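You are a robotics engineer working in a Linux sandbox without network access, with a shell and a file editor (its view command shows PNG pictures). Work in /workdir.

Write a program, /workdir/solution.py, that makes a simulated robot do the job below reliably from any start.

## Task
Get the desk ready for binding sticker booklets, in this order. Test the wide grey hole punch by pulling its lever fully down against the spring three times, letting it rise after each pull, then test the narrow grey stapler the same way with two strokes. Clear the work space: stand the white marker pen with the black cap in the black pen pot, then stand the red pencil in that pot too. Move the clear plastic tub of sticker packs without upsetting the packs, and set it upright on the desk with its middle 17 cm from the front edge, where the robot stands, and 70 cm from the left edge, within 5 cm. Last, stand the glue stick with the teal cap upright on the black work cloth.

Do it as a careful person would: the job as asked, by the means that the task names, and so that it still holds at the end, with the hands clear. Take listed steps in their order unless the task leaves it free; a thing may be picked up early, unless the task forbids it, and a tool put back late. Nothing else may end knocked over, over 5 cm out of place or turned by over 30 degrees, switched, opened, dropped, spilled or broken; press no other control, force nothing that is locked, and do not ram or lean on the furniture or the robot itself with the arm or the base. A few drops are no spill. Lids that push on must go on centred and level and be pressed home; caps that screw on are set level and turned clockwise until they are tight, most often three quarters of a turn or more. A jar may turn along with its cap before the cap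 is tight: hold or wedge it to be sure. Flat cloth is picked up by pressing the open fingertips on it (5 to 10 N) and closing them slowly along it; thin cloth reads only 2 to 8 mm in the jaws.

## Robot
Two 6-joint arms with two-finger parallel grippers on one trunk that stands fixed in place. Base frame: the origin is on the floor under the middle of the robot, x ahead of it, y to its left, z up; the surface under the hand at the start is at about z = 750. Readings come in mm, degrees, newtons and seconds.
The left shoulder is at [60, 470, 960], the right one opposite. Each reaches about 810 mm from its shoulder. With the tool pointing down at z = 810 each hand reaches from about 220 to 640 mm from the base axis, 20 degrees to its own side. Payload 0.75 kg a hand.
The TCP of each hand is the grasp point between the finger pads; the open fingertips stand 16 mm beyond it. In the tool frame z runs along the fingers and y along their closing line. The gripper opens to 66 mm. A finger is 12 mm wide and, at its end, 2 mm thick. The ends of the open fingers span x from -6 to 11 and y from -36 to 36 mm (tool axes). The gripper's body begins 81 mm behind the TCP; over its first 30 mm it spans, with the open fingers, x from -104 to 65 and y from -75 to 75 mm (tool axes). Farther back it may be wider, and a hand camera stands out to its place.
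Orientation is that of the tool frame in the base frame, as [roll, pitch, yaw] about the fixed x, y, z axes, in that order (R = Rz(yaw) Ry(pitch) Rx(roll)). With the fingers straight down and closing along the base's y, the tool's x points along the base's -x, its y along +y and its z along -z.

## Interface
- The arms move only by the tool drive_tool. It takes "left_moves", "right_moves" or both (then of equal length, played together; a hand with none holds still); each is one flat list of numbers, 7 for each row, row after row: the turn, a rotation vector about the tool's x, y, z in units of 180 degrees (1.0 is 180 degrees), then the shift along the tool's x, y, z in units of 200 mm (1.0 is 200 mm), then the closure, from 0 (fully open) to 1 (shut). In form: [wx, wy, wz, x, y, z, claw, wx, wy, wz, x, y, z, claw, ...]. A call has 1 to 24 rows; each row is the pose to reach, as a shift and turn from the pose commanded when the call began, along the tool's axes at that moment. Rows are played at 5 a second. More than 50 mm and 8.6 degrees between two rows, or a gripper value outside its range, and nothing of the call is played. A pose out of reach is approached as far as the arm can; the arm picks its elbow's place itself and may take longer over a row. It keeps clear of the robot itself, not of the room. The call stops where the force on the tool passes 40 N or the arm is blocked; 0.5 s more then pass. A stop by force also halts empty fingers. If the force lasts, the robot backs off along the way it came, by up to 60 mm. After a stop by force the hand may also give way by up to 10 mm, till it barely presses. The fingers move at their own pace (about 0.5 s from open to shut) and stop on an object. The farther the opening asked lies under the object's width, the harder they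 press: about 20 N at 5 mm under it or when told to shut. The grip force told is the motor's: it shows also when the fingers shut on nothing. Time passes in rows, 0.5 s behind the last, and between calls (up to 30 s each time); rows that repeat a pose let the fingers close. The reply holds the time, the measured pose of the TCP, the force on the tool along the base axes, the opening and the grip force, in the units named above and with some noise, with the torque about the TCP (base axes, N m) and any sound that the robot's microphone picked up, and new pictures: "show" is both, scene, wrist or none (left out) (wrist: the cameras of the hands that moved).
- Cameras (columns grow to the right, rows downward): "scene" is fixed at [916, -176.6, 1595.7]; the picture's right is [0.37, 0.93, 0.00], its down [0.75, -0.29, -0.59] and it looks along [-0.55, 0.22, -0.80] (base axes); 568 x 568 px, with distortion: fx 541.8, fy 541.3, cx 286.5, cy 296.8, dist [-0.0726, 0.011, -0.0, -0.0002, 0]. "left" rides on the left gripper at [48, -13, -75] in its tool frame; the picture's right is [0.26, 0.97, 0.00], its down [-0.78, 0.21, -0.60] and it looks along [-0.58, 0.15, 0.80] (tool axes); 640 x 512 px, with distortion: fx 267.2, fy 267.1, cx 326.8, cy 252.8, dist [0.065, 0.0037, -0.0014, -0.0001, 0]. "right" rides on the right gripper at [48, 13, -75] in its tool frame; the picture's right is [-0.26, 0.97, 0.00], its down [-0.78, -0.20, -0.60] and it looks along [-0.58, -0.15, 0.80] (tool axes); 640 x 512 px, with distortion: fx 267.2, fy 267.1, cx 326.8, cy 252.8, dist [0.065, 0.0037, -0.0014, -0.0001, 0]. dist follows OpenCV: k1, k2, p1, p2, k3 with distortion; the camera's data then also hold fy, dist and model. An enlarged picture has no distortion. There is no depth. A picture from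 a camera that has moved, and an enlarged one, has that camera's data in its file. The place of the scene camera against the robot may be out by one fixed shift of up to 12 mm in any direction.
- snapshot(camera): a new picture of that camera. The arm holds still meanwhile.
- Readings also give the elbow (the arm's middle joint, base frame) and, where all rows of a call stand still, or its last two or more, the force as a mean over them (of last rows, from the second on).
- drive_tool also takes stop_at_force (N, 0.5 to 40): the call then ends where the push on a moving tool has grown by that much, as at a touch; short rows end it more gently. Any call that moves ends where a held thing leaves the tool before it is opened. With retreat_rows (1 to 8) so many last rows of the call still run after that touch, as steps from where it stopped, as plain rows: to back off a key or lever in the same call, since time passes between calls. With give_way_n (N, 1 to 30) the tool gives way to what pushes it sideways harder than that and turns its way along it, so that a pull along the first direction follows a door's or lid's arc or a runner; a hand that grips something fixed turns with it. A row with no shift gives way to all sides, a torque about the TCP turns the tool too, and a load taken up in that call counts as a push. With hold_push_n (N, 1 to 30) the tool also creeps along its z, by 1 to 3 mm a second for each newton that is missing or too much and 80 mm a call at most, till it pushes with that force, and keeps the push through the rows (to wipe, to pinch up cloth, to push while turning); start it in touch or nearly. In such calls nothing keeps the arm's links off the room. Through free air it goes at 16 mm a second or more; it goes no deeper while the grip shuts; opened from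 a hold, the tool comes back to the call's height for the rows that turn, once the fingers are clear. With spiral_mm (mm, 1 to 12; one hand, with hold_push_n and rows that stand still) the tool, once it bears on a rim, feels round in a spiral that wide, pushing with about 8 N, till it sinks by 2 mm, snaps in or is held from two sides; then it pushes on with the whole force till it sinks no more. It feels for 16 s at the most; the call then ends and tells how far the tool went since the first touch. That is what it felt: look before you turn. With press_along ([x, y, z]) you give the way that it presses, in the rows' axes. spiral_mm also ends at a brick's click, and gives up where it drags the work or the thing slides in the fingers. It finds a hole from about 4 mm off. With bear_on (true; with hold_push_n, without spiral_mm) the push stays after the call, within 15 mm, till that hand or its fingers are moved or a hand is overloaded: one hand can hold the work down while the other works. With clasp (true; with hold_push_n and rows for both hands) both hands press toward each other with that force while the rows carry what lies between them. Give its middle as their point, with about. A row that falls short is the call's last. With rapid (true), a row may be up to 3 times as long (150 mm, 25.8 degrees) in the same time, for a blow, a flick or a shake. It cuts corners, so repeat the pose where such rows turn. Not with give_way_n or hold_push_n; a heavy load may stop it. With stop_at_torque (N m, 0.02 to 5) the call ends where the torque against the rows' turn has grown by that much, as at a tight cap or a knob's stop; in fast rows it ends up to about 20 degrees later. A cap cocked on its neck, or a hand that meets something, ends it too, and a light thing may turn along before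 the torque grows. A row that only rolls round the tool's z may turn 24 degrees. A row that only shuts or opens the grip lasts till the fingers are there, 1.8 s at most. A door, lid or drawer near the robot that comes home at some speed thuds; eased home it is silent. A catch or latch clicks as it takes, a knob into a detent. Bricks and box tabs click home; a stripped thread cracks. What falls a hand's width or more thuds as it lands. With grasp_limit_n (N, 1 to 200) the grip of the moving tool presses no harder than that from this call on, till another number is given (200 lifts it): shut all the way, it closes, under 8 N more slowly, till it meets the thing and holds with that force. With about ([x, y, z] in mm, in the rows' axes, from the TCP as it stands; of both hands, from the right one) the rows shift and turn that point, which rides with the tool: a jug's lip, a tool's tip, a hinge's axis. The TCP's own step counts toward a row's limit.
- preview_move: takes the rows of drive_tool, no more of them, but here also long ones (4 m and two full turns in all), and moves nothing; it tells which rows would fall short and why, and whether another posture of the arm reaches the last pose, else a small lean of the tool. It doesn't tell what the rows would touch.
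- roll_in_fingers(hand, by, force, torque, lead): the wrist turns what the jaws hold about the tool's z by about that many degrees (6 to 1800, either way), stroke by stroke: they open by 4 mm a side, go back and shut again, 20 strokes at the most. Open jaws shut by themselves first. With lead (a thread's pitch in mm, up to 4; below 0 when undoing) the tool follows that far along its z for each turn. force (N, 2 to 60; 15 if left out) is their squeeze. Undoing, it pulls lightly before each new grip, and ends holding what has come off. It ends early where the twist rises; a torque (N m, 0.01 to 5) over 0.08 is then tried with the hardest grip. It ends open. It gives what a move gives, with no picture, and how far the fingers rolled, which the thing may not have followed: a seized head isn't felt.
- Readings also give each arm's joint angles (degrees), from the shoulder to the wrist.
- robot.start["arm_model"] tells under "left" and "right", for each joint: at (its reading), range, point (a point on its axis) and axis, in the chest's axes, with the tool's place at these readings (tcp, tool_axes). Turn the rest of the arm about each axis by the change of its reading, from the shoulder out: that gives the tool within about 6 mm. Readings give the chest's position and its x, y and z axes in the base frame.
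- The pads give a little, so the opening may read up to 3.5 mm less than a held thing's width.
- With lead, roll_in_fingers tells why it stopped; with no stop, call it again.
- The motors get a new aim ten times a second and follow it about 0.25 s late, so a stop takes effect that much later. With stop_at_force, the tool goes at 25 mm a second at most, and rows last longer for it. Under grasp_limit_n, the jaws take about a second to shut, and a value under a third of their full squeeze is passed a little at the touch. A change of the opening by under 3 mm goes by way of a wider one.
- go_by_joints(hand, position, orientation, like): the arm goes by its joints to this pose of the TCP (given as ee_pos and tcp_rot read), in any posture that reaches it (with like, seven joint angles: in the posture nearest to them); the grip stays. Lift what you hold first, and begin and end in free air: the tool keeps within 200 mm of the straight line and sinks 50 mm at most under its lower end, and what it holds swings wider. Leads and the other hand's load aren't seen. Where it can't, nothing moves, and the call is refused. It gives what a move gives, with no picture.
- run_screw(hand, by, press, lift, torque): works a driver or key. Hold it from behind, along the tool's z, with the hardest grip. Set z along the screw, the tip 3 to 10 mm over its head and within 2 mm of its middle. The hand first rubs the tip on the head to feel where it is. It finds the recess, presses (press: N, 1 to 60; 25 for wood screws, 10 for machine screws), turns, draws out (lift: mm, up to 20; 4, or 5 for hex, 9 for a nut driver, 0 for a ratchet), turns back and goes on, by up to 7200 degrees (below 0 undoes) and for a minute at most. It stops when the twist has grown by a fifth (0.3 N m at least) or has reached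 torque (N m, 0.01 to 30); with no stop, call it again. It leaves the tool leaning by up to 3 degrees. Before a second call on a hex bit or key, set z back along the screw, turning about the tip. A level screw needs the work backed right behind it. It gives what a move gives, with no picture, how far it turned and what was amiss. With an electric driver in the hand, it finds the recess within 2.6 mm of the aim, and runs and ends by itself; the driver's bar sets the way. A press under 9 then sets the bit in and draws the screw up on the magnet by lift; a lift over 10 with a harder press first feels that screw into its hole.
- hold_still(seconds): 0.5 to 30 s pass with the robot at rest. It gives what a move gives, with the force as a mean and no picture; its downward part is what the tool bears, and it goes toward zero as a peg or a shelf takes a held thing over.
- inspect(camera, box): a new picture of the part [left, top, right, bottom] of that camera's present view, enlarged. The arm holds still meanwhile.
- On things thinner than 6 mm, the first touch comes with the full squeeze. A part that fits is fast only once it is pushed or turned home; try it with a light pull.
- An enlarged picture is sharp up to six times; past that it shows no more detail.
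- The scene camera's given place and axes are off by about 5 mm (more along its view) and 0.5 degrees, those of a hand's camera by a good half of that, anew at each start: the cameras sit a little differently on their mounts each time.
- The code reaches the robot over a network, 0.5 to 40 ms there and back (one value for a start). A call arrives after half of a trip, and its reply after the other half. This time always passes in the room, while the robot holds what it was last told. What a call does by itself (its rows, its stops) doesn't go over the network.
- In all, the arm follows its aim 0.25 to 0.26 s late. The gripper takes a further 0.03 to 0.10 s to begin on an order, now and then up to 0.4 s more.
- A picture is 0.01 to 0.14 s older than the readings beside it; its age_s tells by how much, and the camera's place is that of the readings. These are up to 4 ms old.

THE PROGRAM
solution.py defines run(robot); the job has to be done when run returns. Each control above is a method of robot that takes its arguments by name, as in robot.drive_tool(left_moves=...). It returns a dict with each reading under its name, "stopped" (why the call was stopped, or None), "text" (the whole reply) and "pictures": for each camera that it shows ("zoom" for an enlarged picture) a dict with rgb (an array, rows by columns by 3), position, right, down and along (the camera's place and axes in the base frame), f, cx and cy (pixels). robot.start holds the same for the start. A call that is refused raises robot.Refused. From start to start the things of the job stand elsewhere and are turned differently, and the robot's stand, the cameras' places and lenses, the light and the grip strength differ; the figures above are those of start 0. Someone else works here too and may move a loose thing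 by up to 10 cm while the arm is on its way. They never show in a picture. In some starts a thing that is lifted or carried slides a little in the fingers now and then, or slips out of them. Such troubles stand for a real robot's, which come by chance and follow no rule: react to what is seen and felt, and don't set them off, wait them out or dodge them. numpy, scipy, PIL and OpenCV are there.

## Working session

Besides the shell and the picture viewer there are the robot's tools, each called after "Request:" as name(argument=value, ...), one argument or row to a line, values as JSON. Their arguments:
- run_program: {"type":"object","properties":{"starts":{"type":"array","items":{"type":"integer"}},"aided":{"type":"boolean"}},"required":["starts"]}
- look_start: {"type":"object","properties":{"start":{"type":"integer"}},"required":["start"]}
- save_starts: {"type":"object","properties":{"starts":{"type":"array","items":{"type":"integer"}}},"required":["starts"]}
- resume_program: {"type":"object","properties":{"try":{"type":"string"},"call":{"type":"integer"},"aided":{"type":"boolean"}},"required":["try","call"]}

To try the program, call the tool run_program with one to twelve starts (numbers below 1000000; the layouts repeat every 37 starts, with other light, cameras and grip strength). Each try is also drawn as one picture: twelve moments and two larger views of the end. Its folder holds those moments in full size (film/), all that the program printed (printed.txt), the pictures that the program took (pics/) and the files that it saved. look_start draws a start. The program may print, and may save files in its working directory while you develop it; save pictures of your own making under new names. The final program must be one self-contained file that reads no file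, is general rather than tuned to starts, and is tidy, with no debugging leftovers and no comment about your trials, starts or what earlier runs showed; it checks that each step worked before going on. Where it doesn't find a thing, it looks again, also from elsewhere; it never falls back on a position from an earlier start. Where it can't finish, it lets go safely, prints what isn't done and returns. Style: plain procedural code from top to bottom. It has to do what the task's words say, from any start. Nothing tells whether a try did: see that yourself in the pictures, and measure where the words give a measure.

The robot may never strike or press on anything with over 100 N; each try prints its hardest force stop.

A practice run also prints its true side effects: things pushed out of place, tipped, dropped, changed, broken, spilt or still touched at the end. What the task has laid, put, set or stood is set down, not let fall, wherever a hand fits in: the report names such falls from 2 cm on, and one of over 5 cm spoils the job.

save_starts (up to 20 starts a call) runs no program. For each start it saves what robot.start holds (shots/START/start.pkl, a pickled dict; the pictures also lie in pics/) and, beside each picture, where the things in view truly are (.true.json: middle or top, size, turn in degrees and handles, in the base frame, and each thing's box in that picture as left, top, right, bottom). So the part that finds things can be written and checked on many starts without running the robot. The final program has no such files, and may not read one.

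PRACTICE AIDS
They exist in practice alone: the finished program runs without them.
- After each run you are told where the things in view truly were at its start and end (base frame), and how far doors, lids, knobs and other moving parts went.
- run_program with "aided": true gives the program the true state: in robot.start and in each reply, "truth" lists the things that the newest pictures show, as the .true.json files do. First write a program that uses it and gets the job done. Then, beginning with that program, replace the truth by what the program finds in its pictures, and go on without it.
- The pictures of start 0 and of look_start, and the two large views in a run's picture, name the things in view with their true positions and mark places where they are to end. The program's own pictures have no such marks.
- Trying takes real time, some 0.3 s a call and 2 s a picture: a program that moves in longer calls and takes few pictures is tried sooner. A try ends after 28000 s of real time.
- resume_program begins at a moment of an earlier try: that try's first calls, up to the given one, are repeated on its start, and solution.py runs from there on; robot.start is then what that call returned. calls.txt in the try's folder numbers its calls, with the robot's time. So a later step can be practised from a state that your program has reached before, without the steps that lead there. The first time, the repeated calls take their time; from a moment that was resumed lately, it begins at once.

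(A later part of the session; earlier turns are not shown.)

```bash
cd /workdir/dev; ls parts; grep -n "^def " ../solution.py
```

```text
10_geometry.py
20_clearance.py
30_motion.py
40_pictures.py
50_finding.py
55_survey.py
60_levers.py
65_holding.py
70_rods.py
80_tub.py
85_glue.py
90_run.py
32:def turn_y(angle):
37:def turn_z(angle):
42:def frame(position=(0, 0, 0), axes=np.eye(3)):
48:def twist(six):
53:def shifted(pose, shift):
57:def place(pose, points):
61:def unit(vector):
65:def heading(vector):
69:def angle_between(a, b):
73:def difference(a, b):
79:def between(a, b, shift_step, turn_step):
86:def pointing(azimuth, lean, roll):
91:def shoulder(hand):
95:def elbow(hand, joints):
99:def tool_at(hand, joints):
106:def solve_joints(hand, pose):
120:def reach_joints(hand, pose):
127:def straight_way(hand, poses, step=20.0):
139:def joint_way(a, b):
164:def carry_balls(pose, balls):
168:def finger_balls(opening, finger=FINGER_BALLS):
173:def rod_balls(a, b, radius):
178:def arm_balls(hand, joints, opening):
185:def whole_arm_balls(hand, joints, opening):
189:def block_gaps(balls, blocks):
199:def ball_gap(a, b):
203:def over_desk(balls):
207:def blocks_but(job, *names):
213:def way_gaps(job, hand, way, load=None):
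233:def new_job(robot):
245:def read_pose(job, hand):
250:def read_joints(job, hand):
254:def as_true(job, hand, joints):
259:def as_read(job, hand, joints):
263:def true_joints(job, hand):
267:def true_pose(job, hand):
271:def opening_of(job, hand):
275:def play(job, hand, aims, **options):
299:def yielding(hand, joints):
305:def follow(job, hand, way, learn=True, push=0.0, **options):
335:def settle(job, hand, goal, within):
349:def move(job, hand, goal, within=None, step=20.0, **options):
360:def above(hand, pose, height):
370:def travel(job, hand, goal, load=None, within=None):
394:def bearing(job, hand):
399:def ease_off(job, hand):
406:def touch_down(job, hand, goal):
418:def set_fingers(job, hand, opening, squeeze=FULL_SQUEEZE):
425:def slacken(job, hand):
430:def open_fingers(job, hand):
442:def eye_pose(job, view):
452:def make_view(job, camera, picture):
468:def look(job, camera):
474:def zoom(job, camera, point, radius):
487:def project(view, points):
500:def sample(image, pixels):
506:def level_grid(xs, ys, z):
510:def ramp(values, low, high):
514:def wood_in(job, view, tones):
526:def colour_maps(job, view):
544:def unblocked(job, view):
565:def gather(views, colour, points):
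582:def grain(view):
591:def sight_lines(view, points):
595:def match_grain(scene, view, reach):
615:def set_errors(job, errors):
621:def mismatch(job, scene, view, pairs):
629:def calibrate(job, scene, views):
660:def sleeve(start, end, radius, count=6, around=8):
666:def flanks(start, end, radius):
671:def outline(length, width, rounding, z, count=48):
682:def sloped(points, rise):
686:def resting(height, yaws):
690:def stapler_ends(beyond):
758:def likeness(views, look_of, poses):
768:def sharpness(views, profile, poses):
783:def refine(worth, pose, spread, rounds=7):
800:def settle_on_desk(views, kind, pose):
805:def search(views, kind, middle, half):
827:def best_fit(views, kind, middle, half, rough_views=None, before=None):
845:def stands(pose):
849:def note(job, name, pose):
859:def spot(job, name, views, rough_views=None, anywhere=False):
869:def where(job, name):
889:def hidden_part(job, hand, pose):
897:def park(job, *hands):
907:def look_round(job, rise=0):
924:def find_tub_goal(job, views):
937:def survey(job):
953:def spot_anywhere(job, name, views):
958:def find_again(job, name):
963:def nearest_hand(job, name):
967:def refresh(job):
977:def close_views(job, hand, point, radius):
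981:def same_place(a, b, slack=1.0):
986:def spot_closely(job, name, hand, earlier):
1004:def approach(job, name, plan, height):
1024:def last_look(job, name, hand):
1039:def first_of(options, name):
1046:def room_at(job, hand, pose, opening, *ignored):
1055:def ease(hand, pose):
1063:def plan_press(job, name):
1081:def stroke(job, hand, touch, full):
1099:def let_up(job, hand, goal):
1106:def test_lever(job, name, strokes):
1123:def holds(job):
1132:def check_grip(job, stopped=None):
1139:def reach_down(job, name, hand, pose):
1147:def take(job, name, hand, pose, width, opening, shape, clear):
1165:def held_pose(job):
1169:def load_of(job):
1173:def carry(job, goal, within=None):
1178:def lift(job, height):
1183:def nearest_rest(name, pose):
1189:def release(job, opening, away):
1203:def set_down(job, pose):
1213:def let_go(job):
1237:def rod_opening(name):
1241:def rod_grip(name, rod, along, end, lean, roll, cant=0):
1252:def grip_room(job, name, hand, pose):
1256:def best_end_grip(job, name, hand, rod, bound_for):
1274:def plan_relay(job, name, taker, bound_for):
1297:def rakes(job, name):
1316:def rake_out(job, name):
1333:def rod_shape(name):
1338:def take_rod(job, name, hand, pose):
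1347:def cornered(job, name, taker, bound_for):
1354:def take_by_end(job, name, taker, bound_for):
1382:def tip_in_tool(job):
1389:def upright_over(job, tip, azimuth):
1395:def measure_held(job, views):
1440:def watch_pot(job, hand):
1454:def pot_views(job, watcher, top):
1461:def hoop_contrast(view, poses):
1474:def centred_on_pot(job, views):
1488:def find_pot(job, watcher, top=DESK + 180):
1494:def novelty(job, name, views, look_of, poses):
1501:def rising(foot, through):
1506:def pot_spots(job, height, radius, step=3):
1511:def marker_top(job, views, shown, others):
1525:def pen_in_pot(job, views, pen, others):
1540:def pot_contents(job, views):
1563:def study_pot(job, watcher):
1577:def pencil_in_pot(job, views):
1586:def free_spots(contents, name, floor):
1601:def lean_in_pot(name, entry):
1612:def plan_entry(job, refused):
1645:def tip_pose(job):
1649:def line_up(job, watcher, refused):
1672:def pot_undisturbed(job, views):
1679:def lower_into_pot(job, watcher, entry, floor, azimuth):
1701:def insert(job, watcher):
1718:def is_potted(job, name, watcher):
1730:def stand_in_pot(job, name):
1751:def wall_grip(tub, along, depth, fingers, side):
1757:def wall_room(job, hand, pose, opening):
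1763:def pinch_pose(tub, lean, depth=34, side=1):
1767:def pinches(job, least_ease):
1779:def stretch(tub):
1785:def best_pull(job, hand, pose):
1799:def pulls(job):
1812:def pull_nearer(job):
1828:def plan_tub_way(job, hand, pose, height):
1885:def plan_carry(job):
1895:def carry_tub(job):
1910:def tub_miss(job):
1920:def move_tub(job):
1939:def cloth_margins(views):
1948:def find_cloth(job):
1958:def cloth_spot(job, hand, margins):
1968:def plan_top_grip(job, name, hand):
1983:def take_glue(job, hand, foot):
2001:def plan_standing(job, foot):
2015:def glue_on_cloth(job, hand):
2032:def stand_glue(job):
2059:def attempt(job, step, *arguments):
2069:def run(robot):
```

```bash
cd /workdir/dev; sed -n 840,1060p ../solution.py; sed -n 1932,2080p ../solution.py
```

```text
        fits.append(settle_on_desk(views, kind, frame(pose[:3, 3], turn_z(180) @ pose[:3, :3])))
    pose, fit = max(fits, key=lambda found: worth(*found))
    return pose if fit > kind["least"] else None


def stands(pose):
    return pose[2, 0] > 0.7


def note(job, name, pose):
    """Remember where a thing rests. The tub's y axis is kept toward the wall that faced the robot at first."""
    kind = KINDS[name]
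    if name == "tub":
        pose = pose if pose[:3, 1] @ job["tub_front"] > 0 else pose @ frame(axes=turn_z(180))
        job["tub_front"] = pose[:3, 1]
    *shape, height = (0, 0, kind["radius"], kind["length"]) if stands(pose) else kind["footprint"]
    job["things"][name] = {"pose": pose, "block": (*pose[:2, 3], heading(pose[:2, 0]), *shape, DESK + height)}


def spot(job, name, views, rough_views=None, anywhere=False):
    """Search the pictures for a thing, round its last place or all over the work space, and note where it is."""
    before = None if anywhere else where(job, name)
    area = WORK_SPACE if anywhere else (before[:2, 3], (125, 125))
    pose = best_fit(views, KINDS[name], *area, rough_views, before)
    if pose is not None:
        note(job, name, pose)
    return pose is not None


def where(job, name):
    return job["things"][name]["pose"]


# -------------------------------------------------------------------------------------------------- survey

PARKING_TURNS = (35, 60, 80, 100)  # how far outward an arm may be swung to get it out of the way
# Tool poses to look from: the position, then the fingers' azimuth, lean and roll.
LOOKOUTS = {
    "left": [((330, 470, 1040), (80, 55, 155)), ((520, 330, 1060), (0, 45, 165)), ((470, 60, 1040), (-45, 40, 155)),
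             ((330, 330, 980), (-30, 10, 110)), ((340, 130, 1000), (-45, 20, 0)), ((330, 330, 980), (0, 0, 0)),
             ((380, 200, 1000), (0, 10, -100))],
    "right": [((350, -330, 980), (0, 0, -90)), ((400, -300, 1000), (10, 20, 0)), ((300, -200, 960), (50, 0, 0)),
              ((330, -120, 980), (45, 10, 100)), ((380, -150, 1030), (70, 55, 160)),
              ((480, -300, 1040), (20, 45, 150))]}
CORNER_LOOKOUTS = [((380, 200, 1000), (0, 10, -100)), ((330, 400, 1000), (10, 15, -80)),
                   ((300, 600, 1000), (20, 15, -80))]
ON_DESK = ["hole punch", "stapler", "marker", "pencil", "pen pot", "tub", "glue stick"]


def hidden_part(job, hand, pose):
    """How much of the work space an arm at this pose hides from the scene camera, from 0 to 1."""
    eye = np.array(job["robot"].start["pictures"]["scene"]["position"])
    balls = whole_arm_balls(hand, solve_joints(hand, pose), FULL_OPENING)
    sights = unit(level_grid(np.arange(200, 700, 40), np.arange(-480, 560, 40), DESK + 50).reshape(-1, 1, 3) - eye)
    return (np.linalg.norm(np.cross(sights, balls[:, :3] - eye), axis=-1) < balls[:, 3] + 20).any(1).mean()


def park(job, *hands):
    """Swing the arms out to the side, as far as it takes to leave the scene camera its view."""
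    for hand in hands:
        poses = [frame(shoulder(hand), turn_z(-SIDE[hand] * turn)) @ frame((269, 0, 90), pointing(0, 0, 0))
                 for turn in PARKING_TURNS]
        parked = poses[np.argmin([hidden_part(job, hand, pose) + 0.01 * k for k, pose in enumerate(poses)])]
        if np.linalg.norm(difference(true_pose(job, hand), parked)[1]) > 30:
            travel(job, hand, parked)


def look_round(job, rise=0):
    """A scene picture with the arms out of the way, and the pictures that the hands take on a round each."""
    job["keep_out"].append(UNSURVEYED)
    try:
        park(job, *SIDE)
        views = [look(job, "scene")]
        for hand in SIDE:
            open_fingers(job, hand)
            for position, orientation in LOOKOUTS[hand]:
                travel(job, hand, frame(position + rise * UP, pointing(*orientation)))
                views.append(look(job, hand))
            park(job, hand)
    finally:
        job["keep_out"].pop()
    return views


def find_tub_goal(job, views):
    """Where the tub is to stand, measured from the front left corner of the desk."""
    outward = [view for view in views if view["camera"] == "left" and view["eye"][1, 2] > 0.4]
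    corner = best_fit(outward, KINDS["desk corner"], (150, 900), (200, 330)) if outward else None
    for position, orientation in CORNER_LOOKOUTS:
        if corner is None:
            travel(job, "left", frame(position, pointing(*orientation)))
            corner = best_fit([look(job, "left")], KINDS["desk corner"], (150, 900), (200, 330))
    if corner is None:
        raise RuntimeError("the desk's edges were not found")
    return corner[:3, 3] + [170, -700, 0]


def survey(job):
    """Calibrate the arms and the cameras, find the things and measure the desk."""
    views = look_round(job)
    if not calibrate(job, views[0], views[1:]):
        views += look_round(job, 30)[1:]
        if not calibrate(job, views[0], views[1:]):
            raise RuntimeError("the cameras could not be calibrated")
    job["things"] = {}
    for name in ON_DESK:
        if not spot_anywhere(job, name, views):
            find_again(job, name)
    behind_tub = where(job, "tub") @ frame((0, -185, 0))
    job["keep_out"] = [(*behind_tub[:2, 3], heading(behind_tub[:2, 0]), 220, 100, 0, DESK + 110)]
    job["tub_goal"] = find_tub_goal(job, views)


def spot_anywhere(job, name, views):
    """Search the pictures of a round for a thing, going first by the scene picture and then by all of them."""
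    return any(spot(job, name, views, rough_views, anywhere=True) for rough_views in (views[:1], views))


def find_again(job, name):
    if not spot_anywhere(job, name, look_round(job, 15)):
        raise RuntimeError(f"the {name} was not found")


def nearest_hand(job, name):
    return min(SIDE, key=lambda hand: np.linalg.norm(shoulder(hand) - where(job, name)[:3, 3]))


def refresh(job):
    """Take the hands out of the way and note where the things stand now, as far as the scene camera shows them."""
    park(job, *SIDE)
    scene = look(job, "scene")
    for name in list(job["things"]):
        pose, fit = settle_on_desk([scene], KINDS[name], where(job, name))
        if fit < KINDS[name]["least"] or np.linalg.norm(pose[:3, 3] - where(job, name)[:3, 3]) > 10:
            spot(job, name, [view for view in [zoom(job, "scene", pose[:3, 3], 220)] if view is not None] or [scene])


def close_views(job, hand, point, radius):
    return [view for view in (look(job, hand), zoom(job, "scene", point, radius)) if view is not None]


def same_place(a, b, slack=1.0):
    turn, shift = difference(a, b)
    return np.linalg.norm(shift) < 9 * slack and np.linalg.norm(turn) < 7 * slack


def spot_closely(job, name, hand, earlier):
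    """Note where a thing lies under the hovering hand, and add the pictures to the earlier ones. True if it shows.

    One of its ends may be hidden. So if it seems merely to have slid along its length, the earlier pictures count too.
    """
    before = where(job, name)
    views = close_views(job, hand, before[:3, 3], 170)
    seen = spot(job, name, views)
    turn, shift = difference(before, where(job, name))
    if not seen or np.linalg.norm(shift / [50, 8, 8]) > 1 or np.linalg.norm(turn) > 7:
        earlier.clear()
    elif earlier and not same_place(before, where(job, name)):
        note(job, name, before)
        spot(job, name, views + earlier)
    earlier.extend(views if seen else [])
    return seen


def approach(job, name, plan, height):
    """Hover over a thing and look, until it lies where it was expected. Gives the hand and its pose at the thing.

    A thing that does not show from there is sought on a round, and counts as seen if that finds it in the same place.
    """
    confirmed, earlier = False, []
    for slack in (1, 1, 1.3, 1.6, 2, 2.5):
        before = where(job, name)
        hand, pose = plan(job, name)
        park(job, OTHER[hand])
        open_fingers(job, hand)
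        travel(job, hand, tool_at(hand, above(hand, pose, height)))
        if not spot_closely(job, name, hand, earlier) and not confirmed:
            find_again(job, name)
            confirmed = same_place(before, where(job, name), 1.5)
        elif same_place(before, where(job, name), slack):
            return hand, where(job, name) @ np.linalg.inv(before) @ pose
    raise RuntimeError(f"the {name} does not stay in its place")


def last_look(job, name, hand):
    """Make sure, just before a thing is touched, that it does not show clearly better somewhere else.

    The hand now hides a part of it, which leaves its place along its length less sure.
    """
    before = where(job, name)
    views = close_views(job, hand, before[:3, 3], 170)
    spot(job, name, views)
    old_fit, new_fit = likeness(views, KINDS[name]["look"], np.array([before, where(job, name)]))
    turn, shift = difference(before, where(job, name))
    if new_fit > old_fit + 0.15 and (np.linalg.norm(shift / [18, 9, 9]) > 1 or np.linalg.norm(turn) > 7):
        raise RuntimeError(f"the {name} has been moved")
    note(job, name, before)


def first_of(options, name):
    """The hand and the pose of the best of these ways to get at a thing."""
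    if not options:
        raise RuntimeError(f"no hand gets at the {name}")
    return options[0][1:]


def room_at(job, hand, pose, opening, *ignored):
    """How far the hand stays from the desk (but for its fingers) and the things; very little if out of reach."""
    joints = reach_joints(hand, pose)
    if joints is None:
        return -99.0
    balls = arm_balls(hand, joints, opening)
    return min(block_gaps(balls, blocks_but(job, *ignored)).min(), over_desk(balls[2 * len(FINGER_BALLS):]))


def ease(hand, pose):
    """How many degrees the joints stay from their limits and from a stretch at which friction reads as a push."""
    joints = solve_joints(hand, pose)
    return min((joints - JOINT_LOW).min(), (JOINT_HIGH - joints).min(), joints[2] - STRETCHED)



# ---------------------------------------------------------------------------------------------- glue stick

CLOTH_XS, CLOTH_YS = np.arange(200, 850, 5.0), np.arange(-800, 801, 5.0)
CLOTH_TOP = 3.5  # the stick is let go at the top of the cloth's folds, so as not to press or drag it


def cloth_margins(views):
    """How far each spot of the desk lies inside the largest black patch, which is the bare part of the cloth."""
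    dark = gather(views, "dark", level_grid(CLOTH_XS, CLOTH_YS, DESK + 2))[0]
    black = cv2.morphologyEx(np.uint8(dark > 0.5), cv2.MORPH_CLOSE, np.ones((3, 3)))
    margins = 5 * cv2.distanceTransform(np.pad(black, 1), cv2.DIST_L2, 5)[1:-1, 1:-1]
    patches = cv2.connectedComponents(np.uint8(margins > 10))[1]
    return margins * (patches == patches.flat[margins.argmax()])


def find_cloth(job):
    park(job, *SIDE)
    margins = cloth_margins([look(job, "scene")])
    if margins.max() < 45:
        margins = cloth_margins(look_round(job, 15))
    if margins.max() < 45:
        raise RuntimeError("the work cloth was not found")
    return margins


def cloth_spot(job, hand, margins):
    """A spot well inside the cloth and toward its middle, clear of the things and within easy reach."""
    spots, margins = level_grid(CLOTH_XS, CLOTH_YS, DESK).reshape(-1, 3), margins.ravel()
    gaps = block_gaps(np.pad(spots, ((0, 0), (0, 1))), blocks_but(job, "glue stick"))
    reach = np.linalg.norm((spots - shoulder(hand))[:, :2], axis=1)
    off_middle = np.linalg.norm(spots - np.average(spots, axis=0, weights=margins), axis=1)
    cost = off_middle / 8 + np.maximum(reach - 500, 0) / 2 + 1e3 * (margins < 25)
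    return spots[np.argmax(np.minimum(np.minimum(margins, gaps - 20), 60) - cost)]


def plan_top_grip(job, name, hand):
    """The hand's pose round the cap of the standing glue stick."""
    cap, options = place(where(job, name), [KINDS[name]["length"] / 2 - 22, 0, 0]), []
    for lean in (0, 15, 30):
        for roll in range(-180, 180, 15):
            pose = frame(cap, pointing(heading(cap - shoulder(hand)), lean, 0) @ turn_z(roll))
            room = min(room_at(job, hand, shifted(pose, rise * UP), 50, name) for rise in (0, 60))
            cost = lean / 3 + lean * abs(np.sin(np.radians(roll))) + abs(roll) / 40
            options.append((min(room, 25) + min(ease(hand, pose), 20) / 2 - cost, room, pose))
    _, room, pose = max(options, key=lambda option: option[0])
    if room < 0:
        raise RuntimeError(f"no hand gets at the {name}")
    return hand, pose


def take_glue(job, hand, foot):
    """Take the glue stick by its cap, whether it stands or has fallen over."""
    name = "glue stick"

    def plan(job, name):
        if not stands(where(job, name)):
            raise RuntimeError(f"the {name} has fallen over")
        return plan_top_grip(job, name, hand)

    if stands(where(job, name)):
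        _, pose = approach(job, name, plan, 75)
        take(job, name, hand, pose, 2 * KINDS[name]["radius"], 50, rod_shape(name), clear=50)
        job["grip"]["held"][1, 3], job["held_end"][name] = 0, 1
        lift(job, 25)
    else:
        take_by_end(job, name, hand, foot + 20 * UP)


def plan_standing(job, foot):
    """The azimuth of the fingers at which the held glue stick is best stood on this spot."""
    hand, now, options = job["grip"]["hand"], true_pose(job, job["grip"]["hand"]), []
    for azimuth in range(-180, 180, 10):
        pose = upright_over(job, foot, azimuth)
        room = min(room_at(job, hand, shifted(pose, rise * UP), 50) for rise in (0, 40))
        turn = np.linalg.norm(difference(now, pose)[0])
        options.append((min(room, 25) + min(ease(hand, pose), 20) - turn / 20, room, azimuth))
    _, room, azimuth = max(options)
    if room < 0:
        raise RuntimeError("the hand cannot get over the cloth")
    return azimuth


def glue_on_cloth(job, hand):
    """Whether the glue stick stands upright with the cloth all round it. The hand looks from above to make sure."""
    name = "glue stick"

    def in_place():
        x, y = where(job, name)[:2, 3]
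        margin = job["cloth"][np.abs(CLOTH_XS - x).argmin(), np.abs(CLOTH_YS - y).argmin()]
        return stands(where(job, name)) and margin > 20

    if in_place():
        open_fingers(job, hand)
        travel(job, hand, tool_at(hand, above(hand, plan_top_grip(job, name, hand)[1], 90)))
        if not spot(job, name, close_views(job, hand, where(job, name)[:3, 3], 190)):
            find_again(job, name)
    return in_place()


def stand_glue(job):
    if "cloth" not in job:
        job["cloth"] = find_cloth(job)
    hand = nearest_hand(job, "glue stick")
    if glue_on_cloth(job, hand):
        return
    foot = cloth_spot(job, hand, job["cloth"])
    take_glue(job, hand, foot)
    azimuth = plan_standing(job, foot)
    carry(job, upright_over(job, foot + 20 * UP, azimuth), within=2.0)
    set_down(job, upright_over(job, foot + CLOTH_TOP * UP, azimuth))
    if not glue_on_cloth(job, hand):
        raise RuntimeError("the glue stick does not stand on the cloth")


# ------------------------------------------------------------------------------------------------- the job

STEPS = [("finding the things", survey, ()),
         ("testing the hole punch", test_lever, ("hole punch", 3)),
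         ("testing the stapler", test_lever, ("stapler", 2)),
         ("standing the marker in the pen pot", stand_in_pot, ("marker",)),
         ("standing the pencil in the pen pot", stand_in_pot, ("pencil",)),
         ("moving the tub", move_tub, ()),
         ("standing the glue stick on the cloth", stand_glue, ())]
ATTEMPTS = 6


def attempt(job, step, *arguments):
    """Carry out a step. True if it worked; otherwise say what went wrong."""
    try:
        step(job, *arguments)
        return True
    except Exception as trouble:
        print(f"Trouble: {trouble}.")
        return False


def run(robot):
    job = new_job(robot)
    for number, (_, step, arguments) in enumerate(STEPS):
        for _ in range(ATTEMPTS):
            if attempt(job, let_go) and attempt(job, refresh) and attempt(job, step, *arguments):
                break
        else:
            attempt(job, let_go)
            print("Not done: " + ", ".join(text for text, _, _ in STEPS[number:]) + ".")
            return
    attempt(job, let_go)
    print("All done.")
```

View /workdir/viz/a.png

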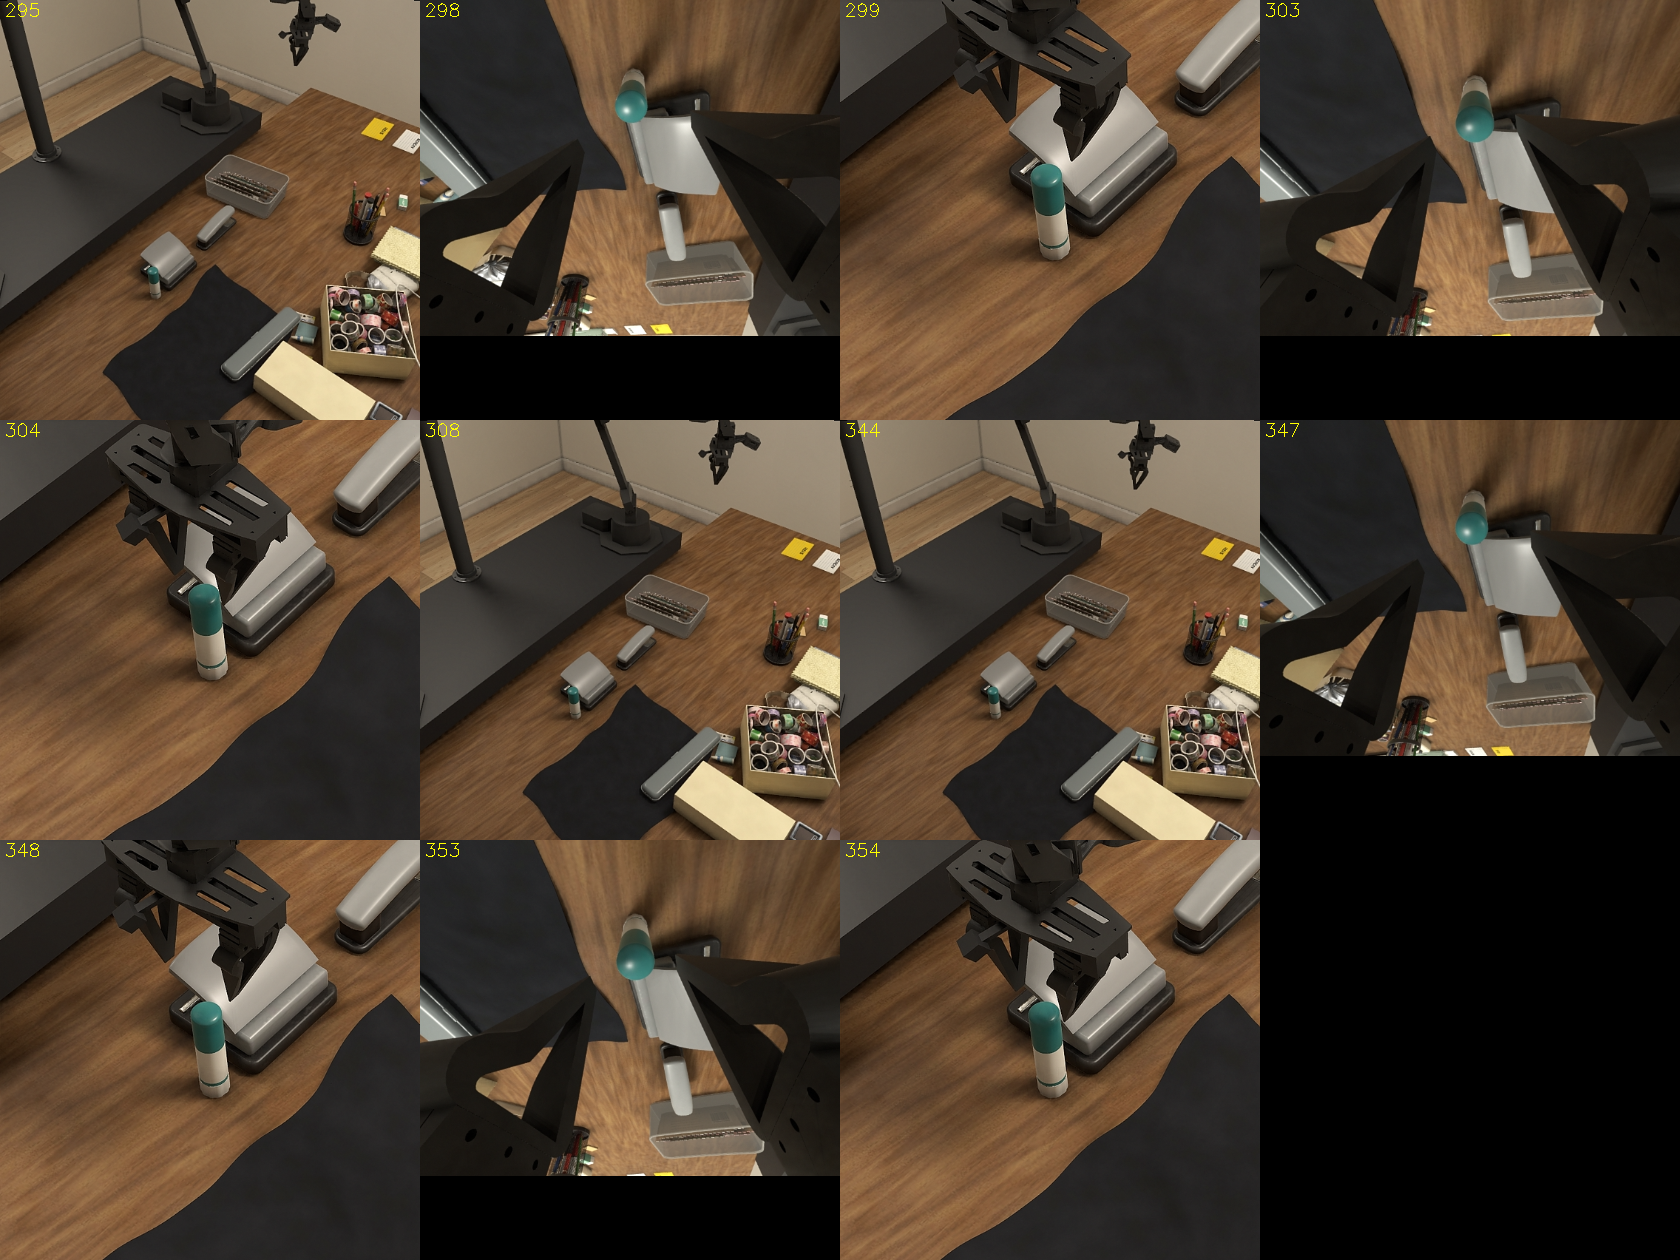

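```bash
cd /workdir/dev; cat t77.py; echo ------; cat logger.py | head -60; echo -----; sed -n 655,842p ../solution.py
```

```text
# pencil insertion: true geometry by stage
import pickle,sys,glob,numpy as np,re
np.set_printoptions(precision=0,suppress=True,linewidth=200)
def nums(s): return [float(x) for x in re.findall(r'-?\d+\.?\d*(?:e-?\d+)?',s.replace('float64',''))]
def pol(v): return '%d@%d'%(np.hypot(*v[:2]),np.degrees(np.arctan2(v[1],v[0])))
for d in sorted(sum([glob.glob('/workdir/runs/'+a) for a in sys.argv[1:]],[])):
    L=pickle.load(open(d+'/log.pkl','rb')); out=open(d+'/out.txt').read().split('\n'); rod=None; print('==',d[14:]); pot=None
    for l in out:
        m=re.match(r"\[(\d+)\] (entry|bottom|at|stage|held|released|take marker|take pencil)(.*)",l)
        if not m: continue
        n=int(m[1])
        if m[2].startswith('take'): rod=m[2][5:]; continue
        if rod!='pencil': continue
        T=[e['truth'] for e in L[:n+1] if any(t['name']=='pen pot' for t in e.get('truth',[]))][-1]
        p=[np.array(t.get('top',t.get('centre'))) for t in T if t['name']=='pen pot'][0]
        if m[2]=='entry': e=nums(m[3]); en=np.array(e[1:3]); pot=p; print(n,'entry',pol(en),'worth %.0f floor %d az %d'%(e[0],e[4],e[5])); first=True; continue
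        if pot is None: continue
        if m[2]=='held': print('      ',m[3][:100]) if 'False' in l else None; continue
        me=[t for t in T if t['name']=='pencil'][0]
        if first: print('   ',[(t['name'][:4],pol(np.array(t['centre'])-p)) for t in T if t['name'] in('pen','pencil','marker pen') and t is not me]); first=False
        print('  ',n,m[2],'est',np.array(nums(m[3])[:3]),'F',nums(m[3])[3:6],'true mid',np.array(me['centre'][:2])-pot[:2]-en,'tip z',me['centre'][2]-836,'yaw/tilt',me['yaw'],me['tilt'],'pot',(p-pot)[:2])
------


import pickle as _pickle, time as _time, traceback as _tb
_LOG=[]; _JOB={}
class _Robot:
    def __init__(s,r):
        s.r=r; s.start=r.start; s.Refused=r.Refused; s.note('start',{},r.start)
    def note(s,name,kw,r):
        d={k:v for k,v in r.items() if k!='pictures'}; d['pictures']={c:{k:v for k,v in p.items() if k!='rgb'} for c,p in r.get('pictures',{}).items()}
        d['call']=name; d['kw']=kw; d['n']=len(_LOG); d['stack']=[f.name for f in _tb.extract_stack()[:-2]][-7:]
        if 'job' in _JOB:
            j=_JOB['job']; d['aim']={h:j[h]['aim'].copy() for h in SIDE}
        _LOG.append(d)
    def __getattr__(s,name):
        def f(**kw):
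            r=getattr(s.r,name)(**kw); s.note(name,kw,r); return r
        return f
_print=print; _OUT=[]
def print(*a): _OUT.append(f'[{len(_LOG)-1}] '+' '.join(str(x) for x in a))
TRACE=print
def TRUE(job,*names):
    T=[e for e in _LOG if 'truth' in e]
    for t in (T[-1]['truth'] if T else []):
        if t['name'] in(names or ('marker pen','pencil')): print('   TRUE',t['name'],t.get('centre',t.get('top')),'yaw',t.get('yaw',''),'tilt',t.get('tilt',''),t.get('foot_top_z',''))
np.set_printoptions(precision=1,suppress=True,linewidth=200)
_new_job=new_job
def new_job(robot):
    _JOB['job']=_new_job(robot); return _JOB['job']
_run=run
def run(robot):
    try: _run(_Robot(robot))
    except Exception: print(_tb.format_exc()); _print('CRASH')
    finally:
        j=_JOB['job']; _LOG[0]['errors']=np.concatenate([j['scene_error']]+[j[h][k] for h in SIDE for k in('offsets','mount_error','base_error')])
        _pickle.dump(_LOG,open('log.pkl','wb')); open('out.txt','w').write('\n'.join(_OUT)+'\n')
-----
# ------------------------------------------------------------------------------------------ finding things

WORK_SPACE = (470, 0), (300, 660)


def sleeve(start, end, radius, count=6, around=8):
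    """Points on a cylinder round the x axis."""
    angles = np.arange(count * around) * 2 * np.pi * (1 + 1 / (count * around)) / around
    return np.c_[np.linspace(start, end, len(angles)), radius * np.cos(angles), radius * np.sin(angles)]


def flanks(start, end, radius):
    xs = np.arange(start, end, 4.0)
    return np.c_[xs, np.full(len(xs), radius)]


def outline(length, width, rounding, z, count=48):
    """Points round a level rectangle with these half sides, widened all round by the rounding."""
    angles = np.radians(np.arange(0, 360, 5) + 2.5)
    ways = np.c_[np.cos(angles), np.sin(angles)]
    corners = np.sign(ways) * [length, width] + rounding * ways
    corners = np.r_[corners, corners[:1]]
    along = np.r_[0, np.cumsum(np.linalg.norm(np.diff(corners, axis=0), axis=1))]
    spots = np.linspace(0, along[-1], count, endpoint=False)
    return np.c_[np.interp(spots, along, corners[:, 0]), np.interp(spots, along, corners[:, 1]), np.full(count, z)]


def sloped(points, rise):
    return points + points[:, :1] * rise * UP


def resting(height, yaws):
    return [frame((0, 0, DESK + height), turn_z(yaw)) for yaw in yaws]


def stapler_ends(beyond):
    return sloped(np.array([[x, y, 46] for x in (-71.5 - beyond, 69 + beyond) for y in range(-8, 9, 4)]), 0.1)


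# A look is a list of (colour, weight, points in the thing's own frame). Rods lie along their x axis, and the
# levers rise toward +x. A footprint is the half length, half width, rounding and height of the thing as an obstacle,
# "rests" are its ways of lying on the desk, and "least" is the fit from which on it counts as seen. A rod is gripped
# at its "insets" from either end, with the fingertips "tip_height" over the desk. It enters the pot "wall_gap"
# from the wall, and ends with its foot "pot_foot" from the middle and leaning outward by "pot_lean", both at most.
KINDS = {
    "hole punch": {
        "look": [("light", 0.8, sloped(outline(39, 47, 4, 52, 40), 0.38)),
                 ("light", 0.2, sloped(outline(15, 22, 6, 56, 12), 0.38)),
                 ("light", -0.8, sloped(outline(47, 55, 5, 52, 40), 0.38)),
                 ("wood", -0.3, outline(42, 47, 6, 6, 32)), ("wood", 0.3, outline(48, 53, 10, 3, 32))],
        "rests": resting(0, range(0, 360, 10)), "footprint": (46, 51, 7, 76), "least": 0.6,
        "handle": (37, 0, 72), "stroke": 18.5},
    "stapler": {
        "look": [("light", 0.5, sloped(outline(59.5, 7, 6, 46, 60), 0.1)), ("light", 0.5, stapler_ends(-3)),
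                 ("light", -0.5, sloped(outline(60.5, 7, 15, 46, 60), 0.1)), ("light", -0.5, stapler_ends(3)),
                 ("wood", -0.3, outline(66, 10, 6, 5, 32)), ("wood", 0.3, outline(70, 14, 12, 3, 32))],
        "rests": resting(0, range(0, 360, 6)), "footprint": (66, 10, 10, 60), "least": 0.55,
        "handle": (40, 0, 58), "stroke": 14.5},
    "marker": {
        "look": [("white", 0.7, sleeve(-15, 58, 5)), ("white", -0.5, sleeve(-15, 58, 14)),
                 ("white", -0.3, np.r_[sleeve(-32, -19, 4, 2), sleeve(62, 75, 4, 2)]),
                 ("dark", 0.45, np.r_[sleeve(-65, -20, 6, 4), sleeve(62, 66, 6, 1)]),
                 ("dark", -0.3, np.r_[sleeve(-65, -20, 14, 4), sleeve(-76, -70, 5, 1), sleeve(70, 76, 5, 1)]),
                 ("dark", -0.2, sleeve(78, 102, 4, 2)), ("wood", -0.5, sleeve(-62, -22, 4, 4))],
        "rests": resting(9, range(0, 360, 6)), "footprint": (60, 0, 10, 19), "least": 0.42,
        "length": 135.0, "radius": 9.0, "insets": {1: 8, -1: 10}, "tip_height": 1.0, "best_lean": 55, "good_grip": 60,
        "wall_gap": 2.5, "pot_foot": 30, "pot_lean": 0, "flanks": np.r_[flanks(-63, -20, 8.8), flanks(-15, 64, 8.3)],
        "held_look": [("dark", 0.6, np.r_[sleeve(-65, -20, 6, 4), sleeve(62, 66, 6, 1)]),
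                      ("dark", -0.3, np.r_[sleeve(-65, -20, 14, 4), sleeve(-80, -72, 5, 1), sleeve(72, 80, 5, 1)]),
                      ("dark", -0.2, np.r_[sleeve(-13, -5, 5, 2), sleeve(48, 56, 5, 2)]),
                      ("wood", -0.4, sleeve(-15, 58, 5)), ("light", 0.2, sleeve(-15, 58, 5))]},
    "pencil": {
        "look": [("red", 1.0, sleeve(-67, 62, 2)), ("red", -0.6, sleeve(-67, 62, 7)),
                 ("red", -0.3, np.r_[sleeve(-84, -71, 1.5, 2), sleeve(65, 75, 1.5, 2)]),
                 ("wood", -0.15, sleeve(65, 85, 2, 2)), ("wood", 0.15, sleeve(-92, -72, 2, 2))],
        "rests": resting(4, range(0, 360, 3)), "footprint": (82, 0, 5, 9), "least": 0.6,
        "length": 172.0, "radius": 4.0, "insets": {1: 16, -1: 27}, "tip_height": -1.0, "best_lean": 42,
        "good_grip": 33, "wall_gap": 5.3, "pot_foot": 21.5, "pot_lean": 6.5, "flanks": flanks(-67, 62, 3.7)},
    "glue stick": {
        "look": [("teal", 0.7, sleeve(10, 44, 8)), ("teal", -0.4, sleeve(10, 44, 19)),
                 ("teal", -0.2, np.r_[sleeve(-20, -4, 4, 2), sleeve(56, 70, 4, 2)]),
                 ("light", 0.3, sleeve(-46, 0, 8)), ("light", -0.15, sleeve(-46, 0, 19))],
        "rests": [frame((0, 0, DESK + 48.5), turn_y(-90))] + resting(12.5, range(0, 360, 10)),
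        "footprint": (37, 0, 13, 26), "least": 0.35,
        "length": 97.0, "radius": 12.5, "insets": {1: 22}, "tip_height": 2.0, "best_lean": 45, "good_grip": 30},
    "pen pot": {
        "look": [("dark", 0.5, np.r_[outline(0, 0, 36, 4, 24), outline(0, 0, 22, 4, 12)]),
                 ("dark", -0.5, outline(0, 0, 46, 3)), ("wood", -0.3, outline(0, 0, 38, 4)),
                 ("wood", 0.3, outline(0, 0, 46, 3)), ("wood", -0.8, outline(0, 0, 40, 96)),
                 ("wood", 0.8, outline(0, 0, 46, 96))],
        "rests": resting(0, [0]), "footprint": (0, 0, 45, 176), "least": 0.48},
    "tub": {
        "look": [("bright", 1.5, outline(89, 53.5, 19, 65, 80)), ("bright", -0.75, outline(89, 53.5, 25, 65, 80)),
                 ("bright", -0.75, outline(89, 53.5, 13, 65, 80)),
                 ("wood", -0.3, outline(80, 45, 15, 62)), ("wood", 0.3, outline(89, 53.5, 30, 62))],
        "rests": resting(0, range(0, 180, 3)), "footprint": (89, 53.5, 21, 72), "least": 0.35},
    "desk corner": {
        "look": [("wood", 1.0, np.array([[x, -y, 0] for a in range(15, 135, 10) for x, y in ((a, 8), (8, a))])),
                 ("wood", -1.0, np.array([[x, -y, 0] for a in range(-5, 135, 10) for x, y in ((a, -8), (-8, a))]))],
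        "rests": resting(0, [0]), "least": 0.72},
}


def likeness(views, look_of, poses):
    """How well the pictures show this look at each of the poses."""
    total = 0
    for colour, weight, points in look_of:
        placed = np.einsum("nij,kj->nki", poses[:, :3, :3], points) + poses[:, None, :3, 3]
        values, counts = gather(views, colour, placed)
        total = total + weight * values.mean(1) / np.maximum(np.minimum(counts, 1).mean(1), 0.6)
    return total


def sharpness(views, profile, poses):
    """How clearly the colour changes across the outline of a rod, given as rows of x and radius, at each pose."""
    axis, total, count = poses[:, None, :3, 0], 0, 0
    middles = poses[:, None, :3, 3] + profile[:, :1] * axis
    for view in views:
        across = unit(np.cross(axis, middles - view["eye"][:3, 3]))
        for side in (across, -across):
            inner, outer = (project(view, middles + (profile[:, 1:] + step) * side) for step in (-0.9, 0.9))
            change = sample(view["logs"], inner) - sample(view["logs"], outer)
            shown = sample(view["open"], outer)
            total = total + (shown * np.tanh(np.linalg.norm(change, axis=-1) / 0.6)).sum(1)
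            count = count + shown.sum(1)
    return total / np.maximum(count, len(profile))


def refine(worth, pose, spread, rounds=7):
    """Move a pose to where it is worth most. The spread is a turn and a shift along the base's axes."""
    chance, mean, spread = np.random.default_rng(0), np.zeros(6), np.array(spread, float)

    def varied(steps):
        poses = np.tile(pose, (len(steps), 1, 1))
        poses[:, :3, :3] = Rotation.from_rotvec(steps[:, :3], degrees=True).as_matrix() @ pose[:3, :3]
        poses[:, :3, 3] += steps[:, 3:]
        return poses

    for _ in range(rounds):
        steps = mean + spread * chance.standard_normal((60 * np.count_nonzero(spread), 6))
        best = steps[np.argsort(-worth(varied(steps)))[:len(steps) // 9]]
        mean, spread = best.mean(0), 0.75 * best.std(0) + 0.25 * spread
    return varied(mean[None])[0], worth(varied(mean[None]))[0]


def settle_on_desk(views, kind, pose):
    turning = 3.0 if len(kind["rests"]) > 1 and not stands(pose) else 0.0
    return refine(partial(likeness, views, kind["look"]), pose, (0, 0, turning, 4, 4, 0))


def search(views, kind, middle, half):
    """A few rough resting poses, within a rectangle of the desk, at which the pictures may show a thing."""
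    step, border = 3.0, 48
    xs, ys = (np.arange(m - h - border * step, m + h + border * step, step) for m, h in zip(middle, half))
    layers, best, rests = {}, -9.0, 0
    for k, rest in enumerate(kind["rests"]):
        total = np.zeros((len(xs) - 2 * border, len(ys) - 2 * border), np.float32)
        for colour, weight, points in kind["look"]:
            for i, j, level in np.round(place(rest, points) / [step, step, 2 * step]).astype(int):
                if (colour, level) not in layers:
                    layers[colour, level] = gather(views, colour, level_grid(xs, ys, level * 2 * step))[0]
                total += weight / len(points) * layers[colour, level][border + i:i - border or None,
                                                                      border + j:j - border or None]
        best, rests = np.maximum(best, total), np.where(total > best, k, rests)
    found = []
    for _ in range(3):
        i, j = np.unravel_index(best.argmax(), best.shape)
        found.append(shifted(kind["rests"][rests[i, j]], [xs[i + border], ys[j + border], 0]))
        best[max(i - 6, 0):i + 7, max(j - 6, 0):j + 7] = -9
    return found


def best_fit(views, kind, middle, half, rough_views=None, before=None):
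    """The resting pose at which the pictures show a thing, or None. A pose near the one before is preferred."""
    def worth(pose, fit):
        if before is None:
            return fit
        turn, shift = difference(before, pose)
        flipped = np.linalg.norm(turn) > 100 and kind is not KINDS["tub"]
        return fit - 0.08 * (np.linalg.norm(shift) > 12) - 0.12 * flipped

    guesses = search(rough_views or views, kind, middle, half) + ([] if before is None else [before])
    fits = [settle_on_desk(views, kind, pose) for pose in guesses]
    if len(kind["rests"]) > 1:
        pose = max(fits, key=lambda found: found[1])[0]
        fits.append(settle_on_desk(views, kind, frame(pose[:3, 3], turn_z(180) @ pose[:3, :3])))
    pose, fit = max(fits, key=lambda found: worth(*found))
    return pose if fit > kind["least"] else None
```

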